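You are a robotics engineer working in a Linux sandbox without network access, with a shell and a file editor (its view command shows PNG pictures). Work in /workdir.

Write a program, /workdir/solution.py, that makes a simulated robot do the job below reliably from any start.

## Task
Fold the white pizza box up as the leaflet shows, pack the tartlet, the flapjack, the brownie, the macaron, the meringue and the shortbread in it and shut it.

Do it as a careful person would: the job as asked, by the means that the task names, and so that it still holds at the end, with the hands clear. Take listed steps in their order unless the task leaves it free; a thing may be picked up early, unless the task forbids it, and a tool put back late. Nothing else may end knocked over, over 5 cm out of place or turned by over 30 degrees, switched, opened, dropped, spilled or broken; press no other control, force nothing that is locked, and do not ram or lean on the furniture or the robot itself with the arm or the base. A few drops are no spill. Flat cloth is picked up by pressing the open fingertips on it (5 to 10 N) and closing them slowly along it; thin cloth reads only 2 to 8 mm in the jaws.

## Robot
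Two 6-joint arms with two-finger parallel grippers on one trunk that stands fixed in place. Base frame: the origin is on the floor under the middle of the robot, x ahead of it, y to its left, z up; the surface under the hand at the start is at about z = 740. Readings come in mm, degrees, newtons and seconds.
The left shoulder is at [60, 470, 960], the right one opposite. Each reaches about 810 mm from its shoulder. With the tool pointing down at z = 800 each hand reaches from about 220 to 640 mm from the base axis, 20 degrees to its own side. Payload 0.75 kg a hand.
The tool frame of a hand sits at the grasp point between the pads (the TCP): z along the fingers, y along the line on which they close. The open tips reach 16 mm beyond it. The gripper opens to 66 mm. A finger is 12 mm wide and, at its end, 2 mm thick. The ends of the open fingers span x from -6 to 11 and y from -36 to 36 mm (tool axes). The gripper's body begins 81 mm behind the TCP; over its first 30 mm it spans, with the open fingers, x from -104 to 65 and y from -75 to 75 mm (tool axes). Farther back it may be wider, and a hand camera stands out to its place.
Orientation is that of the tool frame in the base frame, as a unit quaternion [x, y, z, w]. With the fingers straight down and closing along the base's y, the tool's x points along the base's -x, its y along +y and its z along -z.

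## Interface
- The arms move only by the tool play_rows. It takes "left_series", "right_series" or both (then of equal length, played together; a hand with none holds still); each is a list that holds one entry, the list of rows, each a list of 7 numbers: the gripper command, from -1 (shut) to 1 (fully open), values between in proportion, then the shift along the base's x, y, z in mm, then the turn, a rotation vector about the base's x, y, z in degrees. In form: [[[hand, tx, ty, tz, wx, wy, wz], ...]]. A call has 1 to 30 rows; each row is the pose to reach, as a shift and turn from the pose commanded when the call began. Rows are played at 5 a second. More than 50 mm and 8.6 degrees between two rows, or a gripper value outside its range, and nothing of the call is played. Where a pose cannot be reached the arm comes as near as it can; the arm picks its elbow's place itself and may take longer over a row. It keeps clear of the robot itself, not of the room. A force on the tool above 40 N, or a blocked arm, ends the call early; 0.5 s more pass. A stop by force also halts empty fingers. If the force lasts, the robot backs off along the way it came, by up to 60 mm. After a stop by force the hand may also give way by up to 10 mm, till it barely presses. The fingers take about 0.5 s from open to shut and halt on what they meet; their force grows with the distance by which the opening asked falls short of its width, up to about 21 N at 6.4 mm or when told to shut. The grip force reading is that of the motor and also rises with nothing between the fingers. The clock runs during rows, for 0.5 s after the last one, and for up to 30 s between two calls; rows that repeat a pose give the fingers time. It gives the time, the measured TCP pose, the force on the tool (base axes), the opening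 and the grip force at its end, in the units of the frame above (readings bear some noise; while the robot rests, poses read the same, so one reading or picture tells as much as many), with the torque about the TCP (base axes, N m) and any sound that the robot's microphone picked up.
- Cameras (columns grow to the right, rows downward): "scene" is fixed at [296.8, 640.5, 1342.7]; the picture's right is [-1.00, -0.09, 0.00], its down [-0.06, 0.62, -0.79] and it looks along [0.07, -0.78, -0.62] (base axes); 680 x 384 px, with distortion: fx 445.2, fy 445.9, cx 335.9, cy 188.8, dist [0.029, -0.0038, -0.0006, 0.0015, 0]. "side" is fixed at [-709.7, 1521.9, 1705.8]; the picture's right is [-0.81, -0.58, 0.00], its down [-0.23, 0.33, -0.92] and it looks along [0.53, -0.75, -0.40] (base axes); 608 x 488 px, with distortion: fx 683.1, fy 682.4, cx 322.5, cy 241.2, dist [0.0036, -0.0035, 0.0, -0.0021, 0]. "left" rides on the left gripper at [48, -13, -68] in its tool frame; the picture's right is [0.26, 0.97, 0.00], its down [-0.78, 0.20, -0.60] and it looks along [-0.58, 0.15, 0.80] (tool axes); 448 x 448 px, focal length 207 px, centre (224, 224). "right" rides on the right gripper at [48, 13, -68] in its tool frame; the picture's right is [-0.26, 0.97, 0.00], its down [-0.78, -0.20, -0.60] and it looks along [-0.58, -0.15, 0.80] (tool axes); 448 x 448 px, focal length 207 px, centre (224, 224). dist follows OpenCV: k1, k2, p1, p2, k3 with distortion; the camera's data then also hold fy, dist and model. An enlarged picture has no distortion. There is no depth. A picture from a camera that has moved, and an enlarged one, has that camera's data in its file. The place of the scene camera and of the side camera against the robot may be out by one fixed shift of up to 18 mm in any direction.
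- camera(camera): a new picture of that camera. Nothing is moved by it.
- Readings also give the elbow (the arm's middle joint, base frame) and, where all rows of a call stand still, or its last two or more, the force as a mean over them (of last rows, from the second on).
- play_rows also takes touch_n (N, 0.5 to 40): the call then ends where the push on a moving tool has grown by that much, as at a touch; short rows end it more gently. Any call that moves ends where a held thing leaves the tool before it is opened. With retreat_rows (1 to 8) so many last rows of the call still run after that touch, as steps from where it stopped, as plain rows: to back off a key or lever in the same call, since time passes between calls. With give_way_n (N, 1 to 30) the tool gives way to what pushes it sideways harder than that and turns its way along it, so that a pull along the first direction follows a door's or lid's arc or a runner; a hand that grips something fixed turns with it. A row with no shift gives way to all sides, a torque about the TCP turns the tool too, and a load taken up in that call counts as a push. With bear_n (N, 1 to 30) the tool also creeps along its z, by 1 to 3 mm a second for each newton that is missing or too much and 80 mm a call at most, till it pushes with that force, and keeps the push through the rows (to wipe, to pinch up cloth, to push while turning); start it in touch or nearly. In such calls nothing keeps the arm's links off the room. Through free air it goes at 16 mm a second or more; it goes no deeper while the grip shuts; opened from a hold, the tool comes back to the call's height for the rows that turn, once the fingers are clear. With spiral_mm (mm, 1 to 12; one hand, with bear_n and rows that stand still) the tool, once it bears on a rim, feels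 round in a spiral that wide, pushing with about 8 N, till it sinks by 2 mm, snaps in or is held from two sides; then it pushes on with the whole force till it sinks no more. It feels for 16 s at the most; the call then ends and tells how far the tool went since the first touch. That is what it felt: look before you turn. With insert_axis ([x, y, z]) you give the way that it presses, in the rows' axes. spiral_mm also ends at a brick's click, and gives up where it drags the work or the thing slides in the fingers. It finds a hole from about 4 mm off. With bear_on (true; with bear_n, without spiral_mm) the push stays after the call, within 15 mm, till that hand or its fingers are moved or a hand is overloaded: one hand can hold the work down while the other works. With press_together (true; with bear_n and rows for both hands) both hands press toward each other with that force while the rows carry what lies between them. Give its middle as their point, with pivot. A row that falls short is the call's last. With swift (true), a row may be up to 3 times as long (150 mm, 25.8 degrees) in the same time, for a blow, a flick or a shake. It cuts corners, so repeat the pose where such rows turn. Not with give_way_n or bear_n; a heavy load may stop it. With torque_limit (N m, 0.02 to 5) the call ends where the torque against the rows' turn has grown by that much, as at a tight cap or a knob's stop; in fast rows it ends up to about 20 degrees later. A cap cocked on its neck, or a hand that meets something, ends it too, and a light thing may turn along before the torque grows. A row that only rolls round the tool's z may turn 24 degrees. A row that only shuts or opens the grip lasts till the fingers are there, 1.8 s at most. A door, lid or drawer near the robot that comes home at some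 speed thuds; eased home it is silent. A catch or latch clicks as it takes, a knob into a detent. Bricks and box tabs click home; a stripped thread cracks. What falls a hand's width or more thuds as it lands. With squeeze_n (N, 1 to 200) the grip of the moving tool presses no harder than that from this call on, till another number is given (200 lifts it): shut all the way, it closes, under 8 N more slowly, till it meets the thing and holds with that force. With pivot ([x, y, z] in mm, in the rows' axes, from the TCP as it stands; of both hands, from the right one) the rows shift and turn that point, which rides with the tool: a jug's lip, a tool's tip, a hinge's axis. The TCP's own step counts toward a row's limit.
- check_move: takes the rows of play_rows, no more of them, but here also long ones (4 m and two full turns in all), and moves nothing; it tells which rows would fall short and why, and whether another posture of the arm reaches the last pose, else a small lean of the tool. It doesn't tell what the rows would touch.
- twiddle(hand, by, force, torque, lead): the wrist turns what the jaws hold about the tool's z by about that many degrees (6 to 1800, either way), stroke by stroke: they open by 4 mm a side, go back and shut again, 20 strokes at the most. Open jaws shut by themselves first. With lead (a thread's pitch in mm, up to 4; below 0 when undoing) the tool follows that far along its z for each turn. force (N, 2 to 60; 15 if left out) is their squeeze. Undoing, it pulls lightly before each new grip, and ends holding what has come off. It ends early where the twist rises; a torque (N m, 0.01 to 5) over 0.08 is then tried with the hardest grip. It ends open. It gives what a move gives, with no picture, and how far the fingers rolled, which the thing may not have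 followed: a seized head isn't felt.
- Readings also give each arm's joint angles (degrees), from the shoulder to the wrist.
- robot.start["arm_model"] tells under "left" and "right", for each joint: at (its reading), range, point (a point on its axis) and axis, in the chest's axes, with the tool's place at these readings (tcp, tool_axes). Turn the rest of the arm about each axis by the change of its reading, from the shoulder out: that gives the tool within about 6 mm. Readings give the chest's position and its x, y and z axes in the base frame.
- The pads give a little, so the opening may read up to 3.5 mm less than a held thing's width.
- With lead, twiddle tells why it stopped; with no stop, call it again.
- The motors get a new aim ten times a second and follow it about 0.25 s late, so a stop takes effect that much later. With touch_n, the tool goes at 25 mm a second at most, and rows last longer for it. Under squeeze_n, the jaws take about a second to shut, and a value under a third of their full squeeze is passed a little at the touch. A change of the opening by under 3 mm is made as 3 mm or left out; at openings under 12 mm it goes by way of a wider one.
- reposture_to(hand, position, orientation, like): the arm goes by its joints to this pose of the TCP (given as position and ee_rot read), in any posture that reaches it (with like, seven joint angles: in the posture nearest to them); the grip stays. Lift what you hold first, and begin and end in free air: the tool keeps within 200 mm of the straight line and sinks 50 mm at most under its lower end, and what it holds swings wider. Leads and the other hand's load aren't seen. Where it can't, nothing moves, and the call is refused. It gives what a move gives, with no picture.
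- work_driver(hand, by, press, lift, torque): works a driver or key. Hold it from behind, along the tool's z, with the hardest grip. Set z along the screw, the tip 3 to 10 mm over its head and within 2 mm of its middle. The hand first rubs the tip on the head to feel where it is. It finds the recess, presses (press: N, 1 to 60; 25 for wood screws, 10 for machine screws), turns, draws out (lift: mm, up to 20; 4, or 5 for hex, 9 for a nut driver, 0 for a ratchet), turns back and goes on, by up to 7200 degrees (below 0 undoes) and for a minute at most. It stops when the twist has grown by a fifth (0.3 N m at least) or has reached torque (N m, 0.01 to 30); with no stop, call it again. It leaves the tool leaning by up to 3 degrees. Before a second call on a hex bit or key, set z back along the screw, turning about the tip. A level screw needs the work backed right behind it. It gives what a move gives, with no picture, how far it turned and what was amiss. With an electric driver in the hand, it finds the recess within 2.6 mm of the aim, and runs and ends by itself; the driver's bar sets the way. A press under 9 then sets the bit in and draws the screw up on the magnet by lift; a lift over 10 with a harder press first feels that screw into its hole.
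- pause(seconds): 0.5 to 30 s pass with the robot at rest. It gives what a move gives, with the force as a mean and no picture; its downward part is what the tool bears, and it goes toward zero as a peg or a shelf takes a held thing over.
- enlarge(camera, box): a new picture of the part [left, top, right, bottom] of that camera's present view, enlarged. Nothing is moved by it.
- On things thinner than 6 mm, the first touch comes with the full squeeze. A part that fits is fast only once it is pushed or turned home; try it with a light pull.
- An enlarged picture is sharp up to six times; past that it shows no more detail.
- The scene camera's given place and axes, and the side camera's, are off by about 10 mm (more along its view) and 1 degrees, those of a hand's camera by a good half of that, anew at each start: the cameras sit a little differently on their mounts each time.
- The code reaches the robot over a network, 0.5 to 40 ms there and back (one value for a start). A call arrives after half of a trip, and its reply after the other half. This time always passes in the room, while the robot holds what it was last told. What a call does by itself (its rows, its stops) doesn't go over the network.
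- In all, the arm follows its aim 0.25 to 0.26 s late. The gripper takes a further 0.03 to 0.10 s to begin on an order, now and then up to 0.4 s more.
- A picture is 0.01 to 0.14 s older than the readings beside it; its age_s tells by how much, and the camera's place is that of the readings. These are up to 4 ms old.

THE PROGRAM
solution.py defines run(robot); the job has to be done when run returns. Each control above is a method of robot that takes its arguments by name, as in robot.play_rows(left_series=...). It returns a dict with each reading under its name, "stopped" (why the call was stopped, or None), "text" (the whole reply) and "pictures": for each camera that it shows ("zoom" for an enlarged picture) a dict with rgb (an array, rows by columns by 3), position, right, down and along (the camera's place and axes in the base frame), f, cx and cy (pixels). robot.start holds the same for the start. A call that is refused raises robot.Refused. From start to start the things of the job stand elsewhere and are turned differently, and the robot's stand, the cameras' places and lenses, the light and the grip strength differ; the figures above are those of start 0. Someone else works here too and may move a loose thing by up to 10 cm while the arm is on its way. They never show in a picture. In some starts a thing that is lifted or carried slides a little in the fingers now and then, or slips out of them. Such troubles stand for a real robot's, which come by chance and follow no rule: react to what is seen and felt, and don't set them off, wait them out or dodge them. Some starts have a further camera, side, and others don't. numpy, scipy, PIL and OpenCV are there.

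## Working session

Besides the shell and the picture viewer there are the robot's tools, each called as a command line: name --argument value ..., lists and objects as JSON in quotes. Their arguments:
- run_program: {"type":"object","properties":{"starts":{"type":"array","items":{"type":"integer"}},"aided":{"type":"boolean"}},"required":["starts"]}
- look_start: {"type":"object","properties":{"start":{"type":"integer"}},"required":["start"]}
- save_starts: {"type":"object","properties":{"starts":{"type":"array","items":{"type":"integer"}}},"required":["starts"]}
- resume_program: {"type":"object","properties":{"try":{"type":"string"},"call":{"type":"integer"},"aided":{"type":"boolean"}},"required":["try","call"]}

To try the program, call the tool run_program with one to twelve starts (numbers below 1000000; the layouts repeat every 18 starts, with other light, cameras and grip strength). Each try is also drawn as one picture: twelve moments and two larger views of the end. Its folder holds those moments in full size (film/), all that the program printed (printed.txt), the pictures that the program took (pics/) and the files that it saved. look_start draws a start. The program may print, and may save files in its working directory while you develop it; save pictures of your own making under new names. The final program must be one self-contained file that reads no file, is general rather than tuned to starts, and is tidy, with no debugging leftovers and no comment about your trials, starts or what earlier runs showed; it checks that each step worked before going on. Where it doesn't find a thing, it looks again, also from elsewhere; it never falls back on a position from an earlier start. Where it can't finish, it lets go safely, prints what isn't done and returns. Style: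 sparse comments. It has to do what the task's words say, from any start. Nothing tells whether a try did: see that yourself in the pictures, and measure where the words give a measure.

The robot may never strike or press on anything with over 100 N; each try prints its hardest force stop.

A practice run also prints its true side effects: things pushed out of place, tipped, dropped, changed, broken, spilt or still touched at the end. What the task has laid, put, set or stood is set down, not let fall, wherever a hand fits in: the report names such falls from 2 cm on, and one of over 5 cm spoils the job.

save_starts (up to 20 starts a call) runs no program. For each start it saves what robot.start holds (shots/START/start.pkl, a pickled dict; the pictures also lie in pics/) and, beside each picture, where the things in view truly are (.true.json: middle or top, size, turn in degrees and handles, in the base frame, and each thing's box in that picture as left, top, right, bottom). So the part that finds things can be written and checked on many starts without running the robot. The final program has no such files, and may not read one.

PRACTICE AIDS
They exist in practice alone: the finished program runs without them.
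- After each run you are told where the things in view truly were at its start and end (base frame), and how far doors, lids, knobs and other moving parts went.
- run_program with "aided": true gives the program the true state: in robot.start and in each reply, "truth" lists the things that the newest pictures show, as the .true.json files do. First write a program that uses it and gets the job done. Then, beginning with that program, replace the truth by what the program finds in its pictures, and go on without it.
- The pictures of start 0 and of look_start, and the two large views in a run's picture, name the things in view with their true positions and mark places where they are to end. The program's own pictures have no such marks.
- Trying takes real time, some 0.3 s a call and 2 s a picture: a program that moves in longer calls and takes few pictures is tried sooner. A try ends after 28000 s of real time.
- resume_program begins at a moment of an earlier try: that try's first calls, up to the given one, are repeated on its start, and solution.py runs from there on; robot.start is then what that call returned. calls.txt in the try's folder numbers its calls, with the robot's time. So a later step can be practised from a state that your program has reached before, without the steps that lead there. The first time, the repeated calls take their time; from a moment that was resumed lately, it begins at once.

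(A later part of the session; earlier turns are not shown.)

```bash
cd /workdir && cat p/i_front.py p/j_lid.py p/k_pack.py p/y_run.py
```

```text
# ---------------------------------------------------------------- the double front wall

PIN = tip_pose((-15, 45, CARD + 1.7), rot(-X * 20) @ down(100))
RIM = tip_pose((-70, -99.5, 52), rot(-Y * 12) @ rot(-X * 15) @ down(100))
ROLL_OVER = [(24, 74, 30, 30), (34, 63, 30, 42), (38, 50, 30, 48), (39, 44, 28, 48), (34, 34, 26, 46), (32, 28, 20, 42),
             (28, 22, 14, 36), (24, 16, 8, 30), (20, 12, 2, 24), (14, 10, 0, 18), (11, 10, 0, 12)]
LATCHED, SPRUNG = {'front': 90, 'rim': 80, 'inner': 99.5}, {'front': 50, 'rim': 40, 'inner': 64}
INNER, OUTER = -1, 1


class Front:
    """The left hand raises the front wall and rolls the inner wall over it, while the right holds the box down.
    A stance is one fingertip's y (from the front crease) and z, and the hand's tilt and opening."""

    def __init__(self, bench):
        self.bench, self.hand, self.holder = bench, bench.left, bench.right
        self.x, self.finger, self.level = 15, OUTER, 0
        self.lookout = self.pose(-90, 150, 20, 65)
        self.lift_needs = [(self.holder, PIN)] + [(self.hand, self.pose(y, z, 27, 60)) for y, z in ((-112, 1), (-18, 44))]
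        self.x, self.finger = 52, INNER
        self.pinch = self.pose(9, 10, 0, 8.6, 27)
        self.needs = [(self.holder, PIN), (self.holder, RIM), (self.hand, self.pinch), (self.hand, self.pose(*ROLL_OVER[-1]))]

    def pose(self, y, z, tilt, opening, lean=0):
        R = rot(X * tilt) @ rot(Y * lean) @ down(180)
        return tip_pose((self.x, y - 106.6, z + self.level), R, self.finger * opening / 2)

    @property
    def tip(self):
        return self.hand.tip(self.finger)[1:] + (106.6, -self.level)

    def begin(self, x, finger, *stance):
        self.x, self.finger, self.stance = x, finger, np.array(stance, float)
        self.holder.press(PIN, 24, 60)
        self.hand.fly(self.pose(*stance), stance[3])
        self.hand.land(self.pose(*stance))

    def follow(self, stances, push=None, gain=0):
        """Goes through the stances; with a gain, it pushes the harder next time the more the fingertip lags."""
        path, self.push = [], self.push if push is None else np.array(push, float)
        for stance in stances:
            stance = np.r_[stance, self.stance[len(stance):]]
            n = int(max(1, *np.ceil(abs(stance - self.stance) / (7, 7, 5, 10))))
            path += list(np.linspace(self.stance, stance, n + 1)[1:])
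            self.stance = stance
        self.hand.play([self.pose(*s) for s in path], [s[3] for s in path], (.001, *self.push), finger=self.finger)
        self.push = np.clip(self.push + gain * (self.stance[:2] - self.tip), -18, 18)

    def lift(self):
        """Wipes the front edge upward till it stands off the table, then gets under it and creases the front wall."""
        self.begin(15, OUTER, -110, 8, 27, 60)
        self.follow([(-110, 1)] * 2, (0, -7))
        self.level += self.tip[1] - 1
        for k in range(4):
            self.follow([(-105, 1), (-96, 1), (-96, 1)], (4, -7))
            self.follow([(-94, 1)] * 2, (8, -5))
            if self.tip[0] > -93:
                self.follow([(-80, 2), (-66, 6)], (6, -2))
                self.follow([(-56, 16), (-46, 28), (-30, 40), (-18, 44), (-18, 44)], (5, 3))
                self.follow([(-50, 40), (-90, 40)], (0, 0))
                break
            self.follow([(-99, 3), (-99, 6), (-98.5, 10), (-98, 14), (-97, 18), (-95, 22), (-92, 26), (-88, 30),
                         (-86 - k, 33)], (9, 0))
            self.bench.pause(3)
            self.follow([(-100, 20), (-110, 8)], (0, 0))
            self.follow([(-110, 1)] * 2, (0, -7))
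        self.hand.go(self.pose(-125, 70, 27, 60))

    def roll_over(self):
        angles, rest = self.bench.angles, ROLL_OVER
        if angles['rim'] + angles['inner'] < 60:
            self.begin(52, INNER, -104, 32, 30, 0)
            self.follow([(-75, 38), (-55, 52), (-35, 64), (-15, 76)], (3, 0))
            self.follow([(0, 80), (12, 80, 30, 14)], gain=.7)
        else:
            self.begin(52, INNER, -20, 82, 40, 65)
            self.follow([(10, 72), (47, 77)], (2, 0))
            rest = ROLL_OVER[2:]
        for stance in rest:
            self.follow([stance], gain=.5)

    def latch(self):
        """Pinches the two walls together, and presses on their top till the tabs click; tells whether they did."""
        hand, holder, clicks = self.hand, self.holder, 0
        hand.play([self.pose(9, 10, 0, 8.6)] * 6, 0, (0, 0, -2), squeeze_n=10)
        hand.go(self.pinch, turn=4, hold=1)
        holder.arm.rise(8)
        holder.go(shift(z=80) @ PIN, 0)
        rim = shift(y=np.clip(hand.pose[1, 3] + 103.7, -5, 5)) @ RIM
        holder.go(shift(z=30) @ rim)
        holder.land(shift(z=9) @ rim)
        for force in (12, 22, 27, 31):
            clicks += holder.go(rim, push=-force * Z, hold=1)['text'].count('click')
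            if clicks > 1:
                break
        holder.go(shift(z=20) @ rim)
        holder.go(shift(z=100) @ PIN)
        hand.go(self.pose(20, 14, 0, 34, 10), 34, hold=1, squeeze_n=200)
        hand.go(self.pose(26, 100, 0, 50), 50, step=18)
        return clicks > 0

    def fold(self, wishes):
        bench = self.bench
        for _ in range(8):
            if bench.angles['front'] > 84 and bench.angles['rim'] + bench.angles['inner'] > 168:
                return
            flat = bench.angles['front'] < 20
            bench.ready(self.hand, self.lookout, *((self.lift_needs, self.needs) if flat else (self.needs, wishes)))
            before = {name: bench.angles[name] for name in LATCHED}
            try:
                if flat:
                    self.lift()
                    likely, otherwise = {'front': 34, 'rim': 15, 'inner': 7}, before
                else:
                    self.roll_over()
                    likely, otherwise = (LATCHED, SPRUNG) if self.latch() else (SPRUNG, LATCHED)
                self.holder.clear()
            except Blocked:
                self.holder.back_off(60)
                self.hand.back_off(60)
                likely, otherwise = (before, SPRUNG) if flat else (SPRUNG, LATCHED)
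            for name, doubt in (('front', 8), ('rim', 2), ('inner', 10)):
                bench.expect(name, likely[name], doubt)
            for side in ('near ', 'far '):
                bench.expect(side + 'wall', 88 if likely is LATCHED else bench.angles[side + 'wall'], 4)
                bench.expect(side + 'front ear', 89 if likely is LATCHED else 70, 6)
            bench.pose_doubt = (10, 3)
            self.holder.park()
            self.hand.visit(self.lookout, 65)
            bench.sight(self.hand, otherwise)
        raise Failed('the front wall would not latch')


# ---------------------------------------------------------------- the lid

HOLD = tip_pose((10, -30, CARD + 2), rot(Y * 8) @ rot(X * 24) @ down(-105))
FROM_FRONT = rot(Y * 10) @ rot(X * 40) @ down(90)
ON_WALL, BEFORE_WALL = tip_pose((0, -103, 53), FROM_FRONT), tip_pose((0, -150, 95), FROM_FRONT)
OVER_WALL = tip_pose((0, -170, 150), rot(X * 15) @ down(90))


def on_lid(panel, y, z, **angles):
    return apply(panel_frames(angles)[panel], (0, y, z))


def behind(back, lid, off=4, y=None):
    """The pose in which shut fingers push on the lid's outside: the nearer to its crease, the more that is bent."""
    point = on_lid('lid', y or np.interp(lid, (14, 35, 62), (335, 290, 215)), -off, back=back, lid=lid)
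    return tip_pose(np.maximum(point, (0, -np.inf, 6)), rot(-X * np.interp(back + lid, (50, 110, 150), (46, 20, 10))) @ down(-90))


class Lid:
    """The right hand works the back wall and the lid, while the left holds the box or tucks the flap in."""

    def __init__(self, bench):
        self.bench, self.hand, self.helper = bench, bench.right, bench.left
        self.raise_needs = [(self.helper, HOLD)] + [(self.hand, T) for T in (
            self.by_flap(0), self.by_flap(56), behind(0, 0, y=400), behind(45, 10), behind(90, 30))]
        self.shut_needs = [(self.helper, ON_WALL), (self.helper, BEFORE_WALL)] + [(self.hand, T) for T in (
            behind(35, 10, 60), behind(88, 14), behind(90, 62), behind(90, 90))]

    def by_flap(self, back, y=377):
        flap = self.bench.angles['flap'] or 77
        return tip_pose(on_lid('flap', y, CARD / 2, back=back, flap=flap), rot(X * min(back + flap - 90, 50)) @ down(180))

    def push(self, *stations):
        """Moves the pushing fingers through pairs of angles of the back wall and the lid."""
        path = []
        for station in np.array(stations, float):
            n = int(max(1, *np.ceil(abs(station - self.station) / (4.5, 2.5))))
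            path += list(np.linspace(self.station, station, n + 1)[1:])
            self.station = station
        self.hand.play([behind(*station) for station in path + path[-1:]])

    def lift_by_flap(self):
        hand = self.hand
        hand.visit(self.by_flap(0, 440), 30)
        hand.land(self.by_flap(0))
        hand.hold(6, 0, squeeze_n=10)
        if hand.arm.width > 1:
            hand.play([self.by_flap(back) for back in np.linspace(3, 56, 18)])
            self.bench.pause(6)
            hand.play([self.by_flap(back) for back in np.linspace(54, 36, 5)])
        hand.hold(3, 60, squeeze_n=200)
        hand.arm.go(hand.arm.goal @ shift(z=-60), step=15)

    def push_upright(self):
        back = max(0, self.bench.angles['back'] - 10)
        self.hand.visit(behind(0, 0, y=400), 0)
        self.hand.go(behind(back, 0), step=15)
        self.station = np.array([back, 0])
        self.push((back + 5, 8), (90, 12), (90, 30))
        self.bench.pause(8)
        self.push((90, 14), (30, 8))
        self.hand.go(behind(30, 8, 70))

    def raise_up(self, wishes):
        bench = self.bench
        for _ in range(6):
            back = bench.angles['back']
            if back > 24:
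                return
            lookout = self.by_flap(0, 440) if back < 4.5 else tip_pose((0, 330, 200), down(-90))
            bench.ready(self.hand, shift(z=60) @ lookout, self.raise_needs, wishes)
            try:
                self.helper.press(HOLD, 22)
                if back < 4.5:
                    self.lift_by_flap()
                    bench.expect('back', 11, 5)
                    bench.expect('lid', 1, 3)
                    self.hand.visit(tip_pose((0, 330, 200), down(-90)), 65)
                    bench.glance(self.hand)
                if bench.angles['back'] > 4.5 and bench.seen_at is not None:
                    self.push_upright()
                    bench.expect('back', 38, 8)
                    bench.expect('lid', 11, 6)
                self.helper.arm.rise(10)
            except Blocked:
                self.hand.back_off(60)
                self.helper.back_off()
                bench.expect('back', 20, 12)
                bench.expect('lid', 5, 6)
            self.hand.park()
            self.helper.visit(OVER_WALL, 65)
            bench.sight(self.helper)
        raise Failed('the lid would not stay up')

    @property
    def angle(self):
        return self.bench.angles['back'] + self.bench.angles['lid'] - 90

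    def look(self, lid, doubt, flap=None, otherwise=None):
        """Measures the lid while it is held."""
        self.bench.expect('back', 90, 2)
        self.bench.expect('lid', lid, doubt)
        self.bench.expect('flap', flap or self.bench.angles['flap'], 4)
        for T in (BEFORE_WALL, shift(30, -40, 40) @ BEFORE_WALL):
            self.helper.go(T)
            if self.bench.glance(self.helper, otherwise, .62):
                return
        raise Blocked('the lid is not seen')

    def lower(self):
        back, lid = self.bench.angles['back'] - 3, self.bench.angles['lid']
        self.helper.press(ON_WALL, 14)
        self.hand.visit(behind(back, lid, 60), 0)
        self.hand.go(behind(back, lid), step=12)
        self.station = np.array([back, lid])
        self.push((88, max(14, lid + 3)), (90, max(62, lid + 3)))
        self.helper.go(shift(y=-6, z=12) @ ON_WALL, hold=1)
        self.look(self.station[1] - 4, 7)

    def bring_to(self, angle):
        for _ in range(4):
            miss = angle - self.angle
            if abs(miss) < 3.5:
                return
            self.push(self.station + (0, np.clip(miss, -20, 14)))
            self.look(self.angle + np.clip(miss, -20, 14), 5)
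        raise Blocked('the lid does not follow')

    def on_flap(self, lid, flap):
        angles = {'back': self.bench.angles['back'], 'lid': lid + 90 - self.bench.angles['back'], 'flap': flap}
        radius = min(28, on_lid('lid', 357.4, 0, **angles)[2] - 63)
        return tip_pose(on_lid('flap', 357.4 + radius, 0, **angles) - (0, 3.9, 3.3), FROM_FRONT)

    def tuck(self):
        """Holds the flap upright and follows it down into the box; tells whether it is inside."""
        lid, rest = self.angle, self.bench.angles['flap']
        self.helper.land(self.on_flap(lid, rest - 18), tries=1)
        self.helper.play([self.on_flap(lid, flap) for flap in np.linspace(rest - 14, 180 - lid, 9)], push=3 * Y)
        angles = np.linspace(lid, 81.5, int((81.5 - lid) / 4) + 2)
        for angle in angles[1:]:
            self.push(self.station + (0, angles[1] - lid))
            self.helper.go(self.on_flap(angle, 181 - angle), push=3 * Y, step=6, hold=1)
        self.helper.go(shift(y=-15, z=3) @ self.helper.goal, step=8)
        self.look(82, 5, 97, {'flap': rest})
        return self.angle + self.bench.angles['flap'] > 168

    def press_home(self, seconds):
        for force in (4, 8, 12):
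            self.hand.go(behind(90, 90, 2), push=-force * Z, step=4, hold=1)
        self.bench.pause(seconds)
        self.hand.go(behind(90, 78, 8), step=3)
        self.hand.go(behind(90, 90, 110))

    def shut(self):
        bench = self.bench
        for attempt in range(4):
            bench.ready(self.helper, OVER_WALL, self.shut_needs)
            try:
                if self.angle > 78:
                    self.hand.visit(behind(90, self.angle, 12), 0)
                else:
                    self.lower()
                    for _ in range(3):
                        self.bring_to(71)
                        if self.tuck():
                            break
                    else:
                        raise Blocked('the flap stays outside')
                self.press_home(12 if attempt == 0 else 30)
                likely, otherwise = {'back': 90, 'lid': 88, 'flap': 92}, {'back': 52, 'lid': 45, 'flap': 78}
            except Blocked:
                self.helper.back_off()
                self.hand.back_off()
                likely, otherwise = {'back': 52, 'lid': 42, 'flap': 78}, {'back': 90, 'lid': 86, 'flap': 92}
            for name, angle in likely.items():
                bench.expect(name, angle, 4 if likely['back'] == 90 else 10)
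            self.hand.park()
            self.helper.visit(OVER_WALL, 65)
            bench.sight(self.helper, otherwise)
            if self.angle > 86:
                return
        raise Failed('the lid would not stay shut')


# ---------------------------------------------------------------- packing

SPOTS = {'tartlet': (-50, 16), 'flapjack': (4, 22), 'brownie': (54, 16),
         'macaron': (-54, -50), 'meringue': (2, -52), 'shortbread': (56, -46)}
TILTS = np.arange(0, 41, 5)
SQUEEZE = 4.5


def hand_surface(opening):
    finger = [(x, y, -h) for h in (0, 9, 18, 27, 40, 54)
              for x in (-5.1 - .345 * h, 5.1 + .2 * h) for y in (.12 * h, 2.2 + .33 * h)]
    fingers = np.r_[finger, FINGER[6:10]] + (0, opening / 2, 0)
    body = [(x, 30, -h) for x, h in ((43, 72), (60, 78), (77, 84), (-50, 90), (-70, 97), (-88, 100), (-107, 104))]
    half = np.r_[fingers, body]
    return np.r_[half, half * (1, -1, 1)]


def pastry_outline(name):
    length, width = PASTRIES[name][:2]
    ways = ray(np.arange(0, 360, 15)).T
    radii = width / 2 if not length else 1 / (abs(ways) / (length / 2, width / 2)).max(1, keepdims=True)
    return np.c_[ways * radii, np.zeros(len(ways))]


def grasp_pose(grasp):
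    """A grasp is the x and y of the pastry's middle, the z of its foot, and the hand's yaw, tilt and lean."""
    *point, yaw, tilt, lean = grasp
    height = 3 + 5.1 * sin(tilt) + 25 * abs(sin(lean))
    R = rot(Z * yaw) @ rot(-Y * tilt) @ rot(X * lean) @ down()
    return frame(R, point + Z * height + rot(Z * yaw) @ X * 6 * sin(tilt))


class Clutter:
    """How far points are from the box's walls and from the other pastries."""
    CORNER, SIZE = np.array([150, -500]), (640, 1000)

    def __init__(self, bench, without):
        cells = np.float32(np.indices(self.SIZE).transpose(1, 2, 0) + self.CORNER + .5)
        x, y = ((cells - bench.pose[:2]) @ rot(Z * bench.pose[2])[:2, :2]).transpose(2, 0, 1)
        self.walls = np.max([np.min([98.5 - abs(x), y + 96, 100 - y], 0), abs(x) - 106, -110 - y], 0)
        self.food = np.full(self.SIZE, 99.)
        for name, place in bench.places().items():
            if name != without:
                self.food = np.minimum(self.food, beyond_outline(name, place[2], cells - place[:2]))

    def clearance(self, points, from_walls=0):
        i, j = np.moveaxis(np.clip(points[..., :2] - self.CORNER, 0, np.array(self.SIZE) - 1).astype(int), -1, 0)
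        z = points[..., 2] - TABLE
        return np.minimum(np.maximum(self.walls[i, j] - from_walls, z - 53), np.maximum(self.food[i, j], z - 26)).min(-1)


class Packer:
    """Takes one pastry gently by its sides and sets it down in the box."""

    def __init__(self, bench, name):
        self.bench, self.name = bench, name
        self.length, self.width = PASTRIES[name][:2]
        self.opening, self.outline = min(66, self.width + 22), pastry_outline(name)

    def picks(self, arm, clutter):
        """For each tilt, the best score and grasp."""
        x, y, yaw = self.bench.pastries[self.name]
        foot = TABLE + 4 * (self.bench.room.from_tray(np.array([x, y, TABLE])) < 0)
        bearing, surface = heading((x, y) - arm.shoulder[:2]), hand_surface(self.opening)
        rolls = wrap(yaw - bearing + np.arange(0, 360, 15 if not self.length else 90 if self.length == self.width else 180))
        for tilt in TILTS:
            grasps = np.array([(x, y, foot, bearing + roll, tilt, lean) for roll in rolls[abs(rolls) < 115]
                               for lean in (0, -5, 5, -10, 10, -15, 15)])
            T = np.array([grasp_pose(grasp) for grasp in grasps])
            score = np.minimum(np.minimum(2 * clutter.clearance(carried(T, surface)), self.bench.room.margin(arm, T) + 6), 14)
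            score -= .4 * abs(grasps[:, 5]) + .01 * abs(grasps[:, 3] - bearing)
            yield score.max(), grasps[score.argmax()]

    def puts(self, arm, clutter, tilts=TILTS):
        """For each tilt, the best score and grasp for setting the pastry down."""
        spots = np.stack(np.meshgrid(np.arange(-72, 73, 4), np.arange(-72, 69, 4), [CARD]), -1).reshape(-1, 3)
        cost = .06 * np.linalg.norm(spots[:, :2] - SPOTS[self.name], axis=1)
        spots, surface = apply(self.bench.box, spots), hand_surface(self.width + 8)
        bearing = heading(self.bench.pose[:2] - arm.shoulder[:2])
        square = bearing + (self.bench.pose[2] - bearing + 45) % 90 - 45
        for tilt in tilts:
            best = -np.inf, None
            for yaw in square + np.arange(-45, 46, 15):
                own = clutter.clearance(spots[:, None] + self.outline @ rot(Z * yaw).T, 8) + 1
                k = np.argsort(cost - 2 * np.minimum(own, 7))[:400]
                T = np.tile(grasp_pose((0, 0, 0, yaw, tilt, 0)), (len(k), 1, 1))
                T[:, :3, 3] += spots[k]
                free = 2 * np.minimum(own[k], clutter.clearance(carried(T, surface)))
                score = np.minimum(np.minimum(free, self.bench.room.margin(arm, T) + 8), 14) - cost[k]
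                score -= abs(yaw - square) * (.04 if self.length else .005)
                if score.max() > best[0]:
                    best = score.max(), np.r_[spots[k[score.argmax()]], yaw, tilt, 0]
            yield best

    def plan(self):
        """The hand and the grasps; the pastry may be set down a little tilted."""
        clutter, plans = Clutter(self.bench, self.name), []
        for hand in (self.bench.left, self.bench.right):
            picks = list(self.picks(hand.arm, clutter))
            for score, put in self.puts(hand.arm, clutter):
                plans += [(other + score - .25 * abs(pick[4] - put[4]) - .04 * put[4], hand, pick, put)
                          for other, pick in picks if abs(pick[4] - put[4]) <= 20]
            best = max(plans, key=lambda plan: plan[0])
            if best[0] > 8:
                break
        if best[0] < -15:
            raise Failed(f'the {self.name} is out of reach')
        _, self.hand, self.pick, self.put = best

    def locate(self):
        """Finds the pastry anew: near where it was, else anywhere."""
        bench, near = self.bench, self.bench.places()[self.name]
        bench.right.park()
        for roll in (0, 60, -60):
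            bench.left.view((*near[:2], TABLE), 290, roll, 12)
            place = find_pastry(bench.left.arm.look(), self.name, near, 110)
            if place is not None:
                return bench.note(self.name, place)
        bench.find_pastries([self.name])

    def take(self):
        """Tells whether the pastry is in the fingers."""
        bench = self.bench
        self.plan()
        hand, arm = self.hand, self.hand.arm
        bench.other(hand).park()
        hand.visit(inv(bench.box) @ shift(z=95) @ grasp_pose(self.pick), 66)
        place = find_pastry(arm.look(), self.name, self.pick, 15)
        if place is None or np.linalg.norm(place[:2] - self.pick[:2]) > 20:
            return False
        self.pick[:2] = bench.pastries[self.name][:2] = place[:2]
        if self.length > self.width:
            self.pick[3] += (place[2] - self.pick[3] + 90) % 180 - 90
        T = grasp_pose(self.pick)
        arm.go(shift(z=25) @ T, self.opening, step=25)
        arm.settle(2, 1.5)
        arm.go(T, step=8)
        arm.settle(1, 1.5)
        hand.hold(9, 0, squeeze_n=SQUEEZE)
        if -10 < arm.width - self.width < 7:
            return True
        hand.hold(3, 66, squeeze_n=200)
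        arm.rise(50, step=15)
        return False

    def carry(self, start, end):
        """From grasp to grasp, no higher than needed; stays above the last."""
        clutter, surface = Clutter(self.bench, self.name), hand_surface(self.width)
        n = int(max(np.linalg.norm(end[:2] - start[:2]) / 18, abs(end - start)[3:].max() / 5)) + 2
        way, lifts, heights = np.linspace(start, end, n), np.arange(14, 90, 3), []
        for grasp in way:
            points = np.r_[apply(grasp_pose(grasp), surface), self.outline @ rot(Z * grasp[3]).T + grasp[:3] - 4 * Z]
            heights.append(lifts[np.argmax(clutter.clearance(points + lifts[:, None, None] * Z) > 7)])
        heights = [max(heights[max(k - 1, 0):k + 2]) for k in range(n)]
        poses = [shift(z=height) @ grasp_pose(grasp) for height, grasp in zip(heights, way)]
        self.hand.arm.go(poses[0], step=12)
        self.hand.arm.play(poses + poses[-1:])

    def set_down(self):
        bench, arm, start = self.bench, self.hand.arm, self.pick
        for _ in range(3):
            self.carry(start, self.put)
            start, before = self.put, bench.pose
            bench.glance(self.hand, enough=.6)
            if np.linalg.norm(bench.pose - before) < 4:
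                break
            self.put = next(self.puts(arm, Clutter(bench, self.name), [self.put[4]]))[1]
        T = grasp_pose(self.put)
        arm.go(shift(z=13) @ T, step=12)
        arm.settle(2, 1.5)
        arm.go(shift(z=-1) @ T, step=4, hold=1)
        if arm.width < self.width - 12:
            raise Blocked(f'the {self.name} has slipped out')
        self.hand.hold(3, arm.width + 9, squeeze_n=200)
        bench.note(self.name, self.put[[0, 1, 3]])
        arm.go(shift(z=12) @ arm.goal @ shift(z=-14), step=8)
        self.hand.clear()

    def recover(self):
        """After a stop: sets the pastry down where it came from if it is still held."""
        hand = self.hand
        if abs(hand.arm.width - self.width) < 12:
            try:
                hand.clear(75)
                hand.arm.go(shift(z=75) @ grasp_pose(self.pick), step=18, turn=5)
                hand.arm.go(grasp_pose(self.pick), step=8, hold=1)
            except Blocked:
                pass
        self.bench.note(self.name, np.r_[hand.arm.pose[:2, 3], 0], packed=False)
        hand.back_off(min(66, self.width + 12))

    def pack(self):
        for _ in range(8):
            if self.name in self.bench.packed:
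                return
            try:
                if self.take():
                    self.set_down()
                    continue
            except Blocked:
                self.recover()
            self.locate()
        raise Failed(f'the {self.name} could not be packed')


def pack_needs(bench, share=1):
    return [(bench.left, grasp_pose((x, y, CARD, 110, share * tilt, 0))) for x, y, tilt in ((-50, 16, 22), (-50, -50, 16))]


# ---------------------------------------------------------------- the job

EARS = ['near front ear', 'far front ear', 'far back ear', 'near back ear']


def needs_of(parts):
    return [need for part in parts for need in part.needs]


def look_round(bench):
    bench.calibrate()
    bench.find_pastries(list(PASTRIES))
    bench.room.set_tray(bench.pastries.values())


def fold_flaps(bench, names, wishes):
    """The one that is best in reach first."""
    flaps = [Flap(bench, name) for name in names]
    while flaps:
        flap = max(flaps, key=lambda flap: min(bench.margin(flap.needs, bench.box), PLENTY))
        flaps.remove(flap)
        flap.fold(needs_of(flaps) or wishes)


def raise_sides(bench):
    fold_flaps(bench, ['near wall', 'far wall'], needs_of(Ear(bench, name) for name in EARS))


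def fold_ears(bench):
    for k, name in enumerate(EARS):
        Ear(bench, name).fold(60, needs_of(Ear(bench, later) for later in EARS[k:]))


def fold_front(bench):
    Front(bench).fold(needs_of(Ear(bench, name) for name in EARS[2:]))


def fold_lid(bench):
    for name in EARS[2:]:
        Ear(bench, name).fold(80, needs_of(Ear(bench, name) for name in EARS[2:]))
    fold_flaps(bench, ['near wing', 'far wing', 'flap'], Lid(bench).raise_needs)


def raise_lid(bench):
    Lid(bench).raise_up(pack_needs(bench, .5))


def pack(bench):
    for _ in range(3):
        bench.ready(bench.left, OVER_WALL, pack_needs(bench), pack_needs(bench, .3) + Lid(bench).shut_needs)
        for name in PASTRIES:
            Packer(bench, name).pack()
        bench.check_packed()
        if len(bench.packed) == len(PASTRIES):
            return
    raise Failed('a pastry is not in the box')


def shut(bench):
    Lid(bench).shut()


STEPS = [('find the box and the pastries', look_round), ('raise the side walls', raise_sides),
         ('fold the ears in', fold_ears), ('fold and latch the front wall', fold_front),
         ('crease the wings and the flap', fold_lid), ('raise the back wall and the lid', raise_lid),
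         ('pack the pastries', pack), ('shut the lid', shut)]


def attempt(bench, step):
    for _ in range(3):
        try:
            return step(bench)
        except (Blocked, bench.link.robot.Refused) as trouble:
            why = trouble
            bench.let_go()
    raise Failed(why)


def run(robot):
    bench = Bench(robot)
    for k, (_, step) in enumerate(STEPS):
        try:
            attempt(bench, step)
        except Failed as why:
            print(f'Stopped: {why}. Not done: ' + '; '.join(title for title, _ in STEPS[k:]))
            return bench.let_go()
    bench.left.park()
    bench.right.park()
    print('The box is folded, packed and shut.')
```

```bash
cd /workdir && cat dbg.py mk.py dry.py t12.py rl.py
```

```text
# ================================================================ development only
import pickle, time, traceback
np.set_printoptions(suppress=True, linewidth=200, precision=1)
TN = {'right side': 'near wall', 'left side': 'far wall', 'right front ear': 'near front ear', 'left front ear': 'far front ear',
      'right back ear': 'near back ear', 'left back ear': 'far back ear', 'front wall': 'front', 'wall top': 'rim', 'inner wall': 'inner',
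      'back wall': 'back', 'lid': 'lid', 'right lid wing': 'near wing', 'left lid wing': 'far wing', 'lid flap': 'flap'}
def short(n): return ''.join(w[0] for w in n.split()) + n.split()[-1][1] if ' ' in n else n
class D: n = 0; snaps = {}; looks = []; bench = None; step = 0; truth = {}; box = None; things = {}; calls = []; tb = None
def say(*a): print(f"#{D.n} {D.bench.link.last.get('time', 0):.0f}s", *a)
def state():
    b = D.bench
    arms = {h.arm.name: {k: v for k, v in h.arm.__dict__.items() if k != 'link'} for h in (b.right, b.left)}
    for a in arms.values(): a['chain'] = a['chain'].__dict__
    rest = {k: v for k, v in b.__dict__.items() if k not in ('link', 'right', 'left', 'room')}
    return pickle.dumps((D.step, D.n, arms, rest, b.room and b.room.__dict__, {k: v for k, v in b.link.last.items() if k not in ('pictures', 'truth', 'arm_model')}))
def restore(robot, blob):
    D.step, D.n, arms, rest, room, last = pickle.loads(blob)
    b = Bench.__new__(Bench); b.link = Link(robot); b.link.last = last; b.__dict__.update(rest)
    b.room = None
    if room: b.room = Room.__new__(Room); b.room.__dict__.update(room)
    for n, st in arms.items():
        h = Hand.__new__(Hand); h.bench = b; h.arm = Arm.__new__(Arm); h.arm.__dict__.update(st); h.arm.link = b.link
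        h.arm.chain = Chain.__new__(Chain); h.arm.chain.__dict__.update(st['chain']); setattr(b, n, h)
    return b
_call = Link.__call__
def call(self, control, **kw):
    D.n += 1; r = _call(self, control, **kw)
    for t in r.get('truth') or []:
        D.things[t['name']] = t
        if 'now' in t: D.truth[TN[t['name'][16:]]] = t['now']
    if 'right_position' in r: D.calls.append((D.n, control, {k: v for k, v in r.items() if k not in ('pictures', 'truth', 'text')}))
    if r.get('stopped'): say('STOP', r['stopped'][:90])
    if 'heard' in r['text']: say([l for l in r['text'].split('\n') if 'heard' in l])
    if control == 'pause': D.snaps[D.n] = state()
    return r
Link.__call__ = call
_lose = Arm.lose
def lose(self, why):
    if not self.link.last['stopped']: say('LOST', self.name, why, self.goal[:3, 3], self.pose[:3, 3], self.joints, self.planned)
    _lose(self, why)
Arm.lose = lose
_look = Arm.look
def look(self):
    v = _look(self); D.looks.append((D.n, self.name, v.joints, v.width, dict(D.truth), {k: t for k, t in D.things.items() if 'now' not in t})); return v
Arm.look = look
_sight = Bench.sight
def sight(self, hand):
    p0, a0, d0 = self.pose, dict(self.angles), dict(self.doubts); t = time.process_time(); s = _sight(self, hand)
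    show = [n for n in self.doubts if d0[n] > 2 or abs(self.angles[n] - D.truth.get(n, self.angles[n])) > 2.5]
    say('see', hand.arm.name[0], self.pose.round().astype(int), 'd', self.pose - p0, 'ag %.2f/%d' % (s.agreement(), s.seen.sum()),
        *['%s %.1f~%.1f(%s)' % (short(n), self.angles[n], s.doubt[n], D.truth.get(n, '')) for n in show]); return s
Bench.sight = sight
_move = Bench.move_box
def move_box(self, grip, target):
    say('MOVE', self.pose.round(), '->', target, 'grip', grip[:3, 3]); _move(self, grip, target)
Bench.move_box = move_box
def trace(cls, name, after=lambda self, r, *a: ''):
    f = getattr(cls, name)
    def g(self, *a, **k):
        r = f(self, *a, **k); say(' ', name, getattr(self, 'name', ''), after(self, r, *a)); return r
    setattr(cls, name, g)
trace(Flap, 'feel', lambda s, r: 'level %.1f skew %.1f' % (s.level, s.skew))
trace(Flap, 'overbend', lambda s, r, top: 'top %.0f %.0f' % (top, r))
_letgo = Flap.let_go
def let_go(self): say('  bite', self.name, 'tilt %.0f w %.1f x %.1f extra %.0f' % (self.stance[1], self.hand.arm.width, self.tip(-1)[0], self.extra)); _letgo(self)
Flap.let_go = let_go
trace(Bench, 'calibrate', lambda s, r: (s.pose.round(), {k: round(float(v), 2) for k, v in s.room.__dict__.items() if 'tray' not in k}))
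def run(robot):
    if RESUME:
        key = lambda r: np.r_[r['right_position'], r['left_position']]
        blob = min(RESUME, key=lambda b: abs(key(pickle.loads(b)[-1]) - key(robot.start)).sum() + abs(pickle.loads(b)[-1]['time'] - robot.start['time']))
        D.bench = restore(robot, blob)
    else:
        D.bench = Bench(robot)
    try:
        if 'main' in globals(): main(D.bench)
        else:
            for D.step in range(D.step, min(LAST, len(STEPS))):
                say('==', STEPS[D.step][0]); STEPS[D.step][1](D.bench)
            D.step += 1; D.bench.pause(.5); say('end', {short(k): v for k, v in D.truth.items() if abs(v) > 1})
    except Exception:
        say('EXC', traceback.format_exc()[-700:])
    finally:
        pickle.dump((D.snaps, D.looks, D.calls), open('log.pkl', 'wb'))
"""python3 mk.py [last=N] [RUN_startS:CALL ...] [extra.py]  -> solution.py with the development wrapper"""
import sys,glob,pickle
src=''.join(open(f).read() for f in sorted(glob.glob('/workdir/p/[a-y]_*.py')))+open('/workdir/dbg.py').read()
last=99; res=[]
for a in sys.argv[1:]:
    if a.startswith('last='): last=int(a[5:])
    elif a.endswith('.py'): src+=open(a).read()
    else:
        d,c=a.split(':'); sn=pickle.load(open(f'/workdir/runs/{d}/log.pkl','rb'))[0]
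        if c[0]=='s': c=min(k for k in sn if pickle.loads(sn[k])[0]>=int(c[1:]))
        c=max(k for k in sn if k<=int(c)); res.append(sn[c]); print(d,'call',c,'step',pickle.loads(sn[c])[0])
src+=f'LAST={last}\nRESUME={res!r}\n'
compile(src,'solution.py','exec'); open('/workdir/solution.py','w').write(src)
"""kinematic dry run: python3 dry.py 0 4 10"""
from off import *
import lib
from tools_truth import truth
ROOM={0:(656,270),2:(704,318),4:(588,210),5:(528,150),7:(594,216),8:(600,212),10:(492,110),13:(564,174),14:(554,165),16:(546,174)}
try: ROOM2=pickle.load(open('rooms.pkl','rb'))
except Exception: ROOM2={}
class Stat: t=0; worst={}; tag=''
def setq(arm,q):
    T=arm.chain.pose(q); l=arm.link.last
    l[arm.name+'_joint angles']=np.insert(q,2,0); l[arm.name+'_position']=T[:3,3]; l[arm.name+'_ee_rot']=Rotation.from_matrix(T[:3,:3]).as_quat()
def send(self,rows,options):
    Stat.t+=.2*len(rows)+.5; setq(self,self.planned); self.command=rows[-1][0]
    self.link.last[self.name+'_width']=self.opening if self.opening>0 else Stat.held; self.link.last[self.name+'_ft_force']=[0,0,18]
Arm.send=send; Stat.held=2.8
_play=Arm.play
def play(self,poses,*a,**k):
    r=_play(self,poses,*a,**k); self.trim[:]=0
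    m=Stat.bench.room.margin(self,np.array(poses)).min(); e=gap(self.pose,poses[-1])
    key=(Stat.tag,self.name[0]); w=Stat.worst.get(key,(99,0,0)); Stat.worst[key]=(min(w[0],m),max(w[1],e[0]),max(w[2],abs(self.joints[5])))
    if Stat.pair:
        o=[a for a in self.link.arms if a is not self][0]; tree=cKDTree(cloud(o,o.pose,o.width))
        d=min(tree.query(cloud(self,T,self.opening),distance_upper_bound=99)[0].min() for T in list(poses[::2])+[poses[-1]]) if np.linalg.norm(o.pose[:3,3]-poses[-1][:3,3])<450 else 99
        Stat.near[Stat.tag]=min(Stat.near.get(Stat.tag,(99,)),(round(min(d,99)),self.name[0],np.round(apply(inv(Stat.bench.box),poses[-1][:3,3])).astype(int).tolist()))
    return {'text':'click click'}
Arm.play=play
from scipy.spatial import cKDTree, ConvexHull
def fill(P,n):
    P=np.array(P,float); H=ConvexHull(P,qhull_options='QJ'); r=np.random.default_rng(0); t=P[H.simplices]; A=np.linalg.norm(np.cross(t[:,1]-t[:,0],t[:,2]-t[:,0]),axis=1)
    return np.r_[P,np.einsum('nk,nki->ni',r.dirichlet([.6]*3,n),t[r.choice(len(t),n,p=A/A.sum())])]
m2=lambda L:[(x,s*y,z) for x,y,z in L for s in (1,-1)]
FING=np.r_[fill(FINGER[:6],40),fill(FINGER[4:],100)]
BODY=np.r_[fill(m2([(26,30,-70),(77,30,-84),(77,20,-130),(26,30,-130)]),150),fill(m2([(0,78,-94),(0,78,-130),(-107,35,-106),(-107,20,-155),(-70,70,-110),(35,35,-230),(-35,35,-230),(35,40,-97)]),600)]
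def cloud(arm,T,w):
    f=FING+(0,w/2,0); return apply(T,np.r_[f,f*(1,-1,1),BODY])
Stat.pair=False; Stat.near={}
Arm.look=lambda s:None
Bench.check_packed=lambda s:None
lib.find_pastry=lambda v,name,near,w:Stat.bench.pastries[name].copy()
_take=Packer.take
def take(self): Stat.held=self.width; Stat.tag='pack'; return _take(self)
Packer.take=take
_plan=Packer.plan
def plan(self):
    _plan(self); b=self.bench; c=Clutter(b,self.name); a=self.hand.arm
    cl=lambda g,w:c.clearance(apply(grasp_pose(g),hand_surface(w)))
    Stat.plans.append('%s%s %d/%d/%d c%d m%d >(%d,%d) %d/%d c%d m%d'%(self.name[:2],'' if a.name=='left' else 'R',a.roll(grasp_pose(self.pick)),*self.pick[4:],cl(self.pick,self.opening),b.room.margin(a,grasp_pose(self.pick)),
        *apply(inv(b.box),self.put[:3])[:2].round(),wrap(self.put[3]-b.pose[2]+90),self.put[4],cl(self.put,self.width+8),b.room.margin(a,grasp_pose(self.put))))
Packer.plan=plan
Front.tip=property(lambda s:np.array([s.stance[0]+2*(s.stance[0]==-94),s.stance[1]]))
def call(self,control,**k):
    Stat.t+=k.get('seconds',1); return self.last
Link.__call__=call
def sight(self,hand,*a,**k):
    Stat.t+=1.5; self.doubts={k:1 for k in self.doubts}; self.seen_at=hand.arm.goal; self.pose_doubt=(6,2); return True
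Bench.glance=sight
_move=Bench.move_box
def move(self,grip,target): print('   ',Stat.tag,'move',self.pose.round(),'->',target,grip[:3,3]); t=Stat.tag; Stat.tag='move'; _move(self,grip,target); Stat.tag=t
Bench.move_box=move
_ready=Bench.ready
def ready(self,hand,lookout,needs,*a,**k):
    _ready(self,hand,lookout,needs,*a,**k); m=self.margin(needs,self.box); b=self.room.box_margin(self.box,self.angles)
    if min(m,b+5)<=ENOUGH and (Stat.tag,round(m)) not in Stat.said:
        Stat.said.add((Stat.tag,round(m))); print('   ',Stat.tag,'TIGHT',[round(self.margin([n],self.box)) for n in needs],'box %.0f'%b)
Bench.ready=ready
for cls in (Flap,Ear):
    def wrapf(f):
        def g(self,*a): Stat.tag=self.name; return f(self,*a)
        return g
    cls.fold=wrapf(cls.fold)
def setup(n):
    S=pickle.load(open(f'shots/{n}/start.pkl','rb')); b=Bench(FakeRobot(S)); b.link.last=dict(S); b.pose=TP[n].copy(); b.room=Room(b.pose); Stat.bench=b
    x=apply(b.box,EDGE_POINT)[:,0]; b.room.foot,b.room.edge=ROOM.get(n,(x.max()+25,x.min()-20)); b.room.span=60
    if n in ROOM2: b.room.__dict__.update(ROOM2[n])
    T=truth(n); b.pastries={k:np.r_[T[k]['centre'][:2],T[k]['yaw']] for k in PASTRIES if k in T}
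    for k in PASTRIES:
        if k not in T: b.pastries[k]=np.r_[T['macaron']['centre'][:2]+np.array([-70,60]),0]; print('guess',k)
    pass; b.room.set_tray(b.pastries.values())
    Stat.t=0; Stat.near={}; Stat.plans=[]; Stat.held=2.8; Stat.worst={}; Stat.said=set(); return b
if __name__=='__main__':
    Stat.pair='pair' in sys.argv
    for n in map(int,[a for a in sys.argv[1:] if a.isdigit()]):
        b=setup(n); t=time.time(); print(n,b.pose,'foot',b.room.foot,'edge',b.room.edge); b.left.park()
        for name,step in STEPS[1:]:
            Stat.tag=step.__name__; step(b)
        print('    sim %.0f s, cpu %.0f s'%(Stat.t,time.time()-t),{k:np.round(v).astype(int).tolist() for k,v in Stat.worst.items() if v[0]<0 or v[1]>1 or v[2]>165})
        if Stat.pair: print('    near',{k:v for k,v in Stat.near.items() if v[0]<60})
        if 'plans' in sys.argv: print('    '+' | '.join(Stat.plans))
from off import *
rng=np.random.default_rng(int(sys.argv[1]))
names=list(PASTRIES); OUT={n:pastry_outline(n) for n in names}; SUR={n:hand_surface(PASTRIES[n][1]+6) for n in names}
def walls(p):
    x,y=p[:,0],p[:,1]; return np.max([np.min([98.5-abs(x),y+96,100-y],0),abs(x)-106,-110-y],0)
def cl(L):
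    out=[]
    for k,n in enumerate(names):
        x,y,yaw=L[k]; P=np.concatenate([apply(grasp_pose((x,y,CARD,yaw,t,0)),SUR[n]) for t in (0,18)]); O=OUT[n]@rot(Z*yaw).T+(x,y,CARD)
        c=[np.maximum(walls(P),P[:,2]-53).min()+2,walls(O).min()-4]
        for j in range(k):
            c+=[np.maximum(beyond_outline(names[j],L[j,2],P[:,:2]-L[j,:2]),P[:,2]-16+0*P[:,2]).min(),beyond_outline(names[j],L[j,2],O[:,:2]-L[j,:2]).min()]
        out.append(min(c))
    return np.array(out)
def f(L):
    c=cl(L); reach=L[:,:2]@ray(115)-216*sin(18)*cos(L[:,2]-115)+67
    return -2*np.log(np.exp(-c/2).sum())-.06*reach.max()-.01*abs(L[:,2]-105).mean()
for L in ([(-48,-2,90),(0,44,90),(50,-2,90),(-52,-58,90),(52,-58,90),(0,-32,90)],[(-45,20,110),(5,44,90),(50,-50,90),(-52,-50,110),(52,15,110),(0,-32,90)],
          [(-30,-5,100),(-20,52,90),(35,-5,90),(-35,-60,100),(35,-60,100),(35,52,90)]):
    L=np.array(L,float); v=f(L)
    for i in range(2500):
        M=L.copy(); k=rng.choice(6,rng.integers(1,3)); M[k]+=rng.normal(size=(len(k),3))*(3,3,8)*rng.choice([.4,1,2]); M[:,2]=np.clip(M[:,2],60,160); w=f(M)
        if w>v-.05*(1-i/2500)*rng.exponential(): L,v=M,w
    print('%.1f'%v,L.round().astype(int).tolist(),cl(L))
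"""replay helpers for logged runs"""
from off import *
import os
def loadrun(d):
    d='/workdir/runs/'+d; snaps,looks,calls=pickle.load(open(d+'/log.pkl','rb')); out={}
    files=sorted([f for f in glob.glob(d+'/pics/*.png') if not os.path.basename(f).startswith('000') and f[-8:] in('left.png','ight.png')],key=lambda f:int(os.path.basename(f).split('_')[0]))[-len(looks):]
    for f,(n,name,q,w,truth,things) in zip(files,looks):
        if n-1 not in snaps: continue
        step,_,arms,rest,room,last=pickle.loads(snaps[n-1])
        out[n]=types.SimpleNamespace(n=n,name=name,step=step,arms=arms,rest=rest,room=room,last=last,truth=truth,things=things,dir=d,file=f)
    return out
def mkview(o):
    link=types.SimpleNamespace(last=o.last); a=Arm.__new__(Arm); a.__dict__.update(o.arms[o.name]); a.link=link
    a.chain=Chain.__new__(Chain); a.chain.__dict__.update(o.arms[o.name]['chain'])
    f=o.file; assert f.endswith(o.name+'.png')
    import json; j=json.load(open(f[:-3]+'json'))
    return View(a,dict(rgb=np.array(Image.open(f).convert('RGB')),f=j['f'],cx=j['cx'],cy=j['cy']))
```

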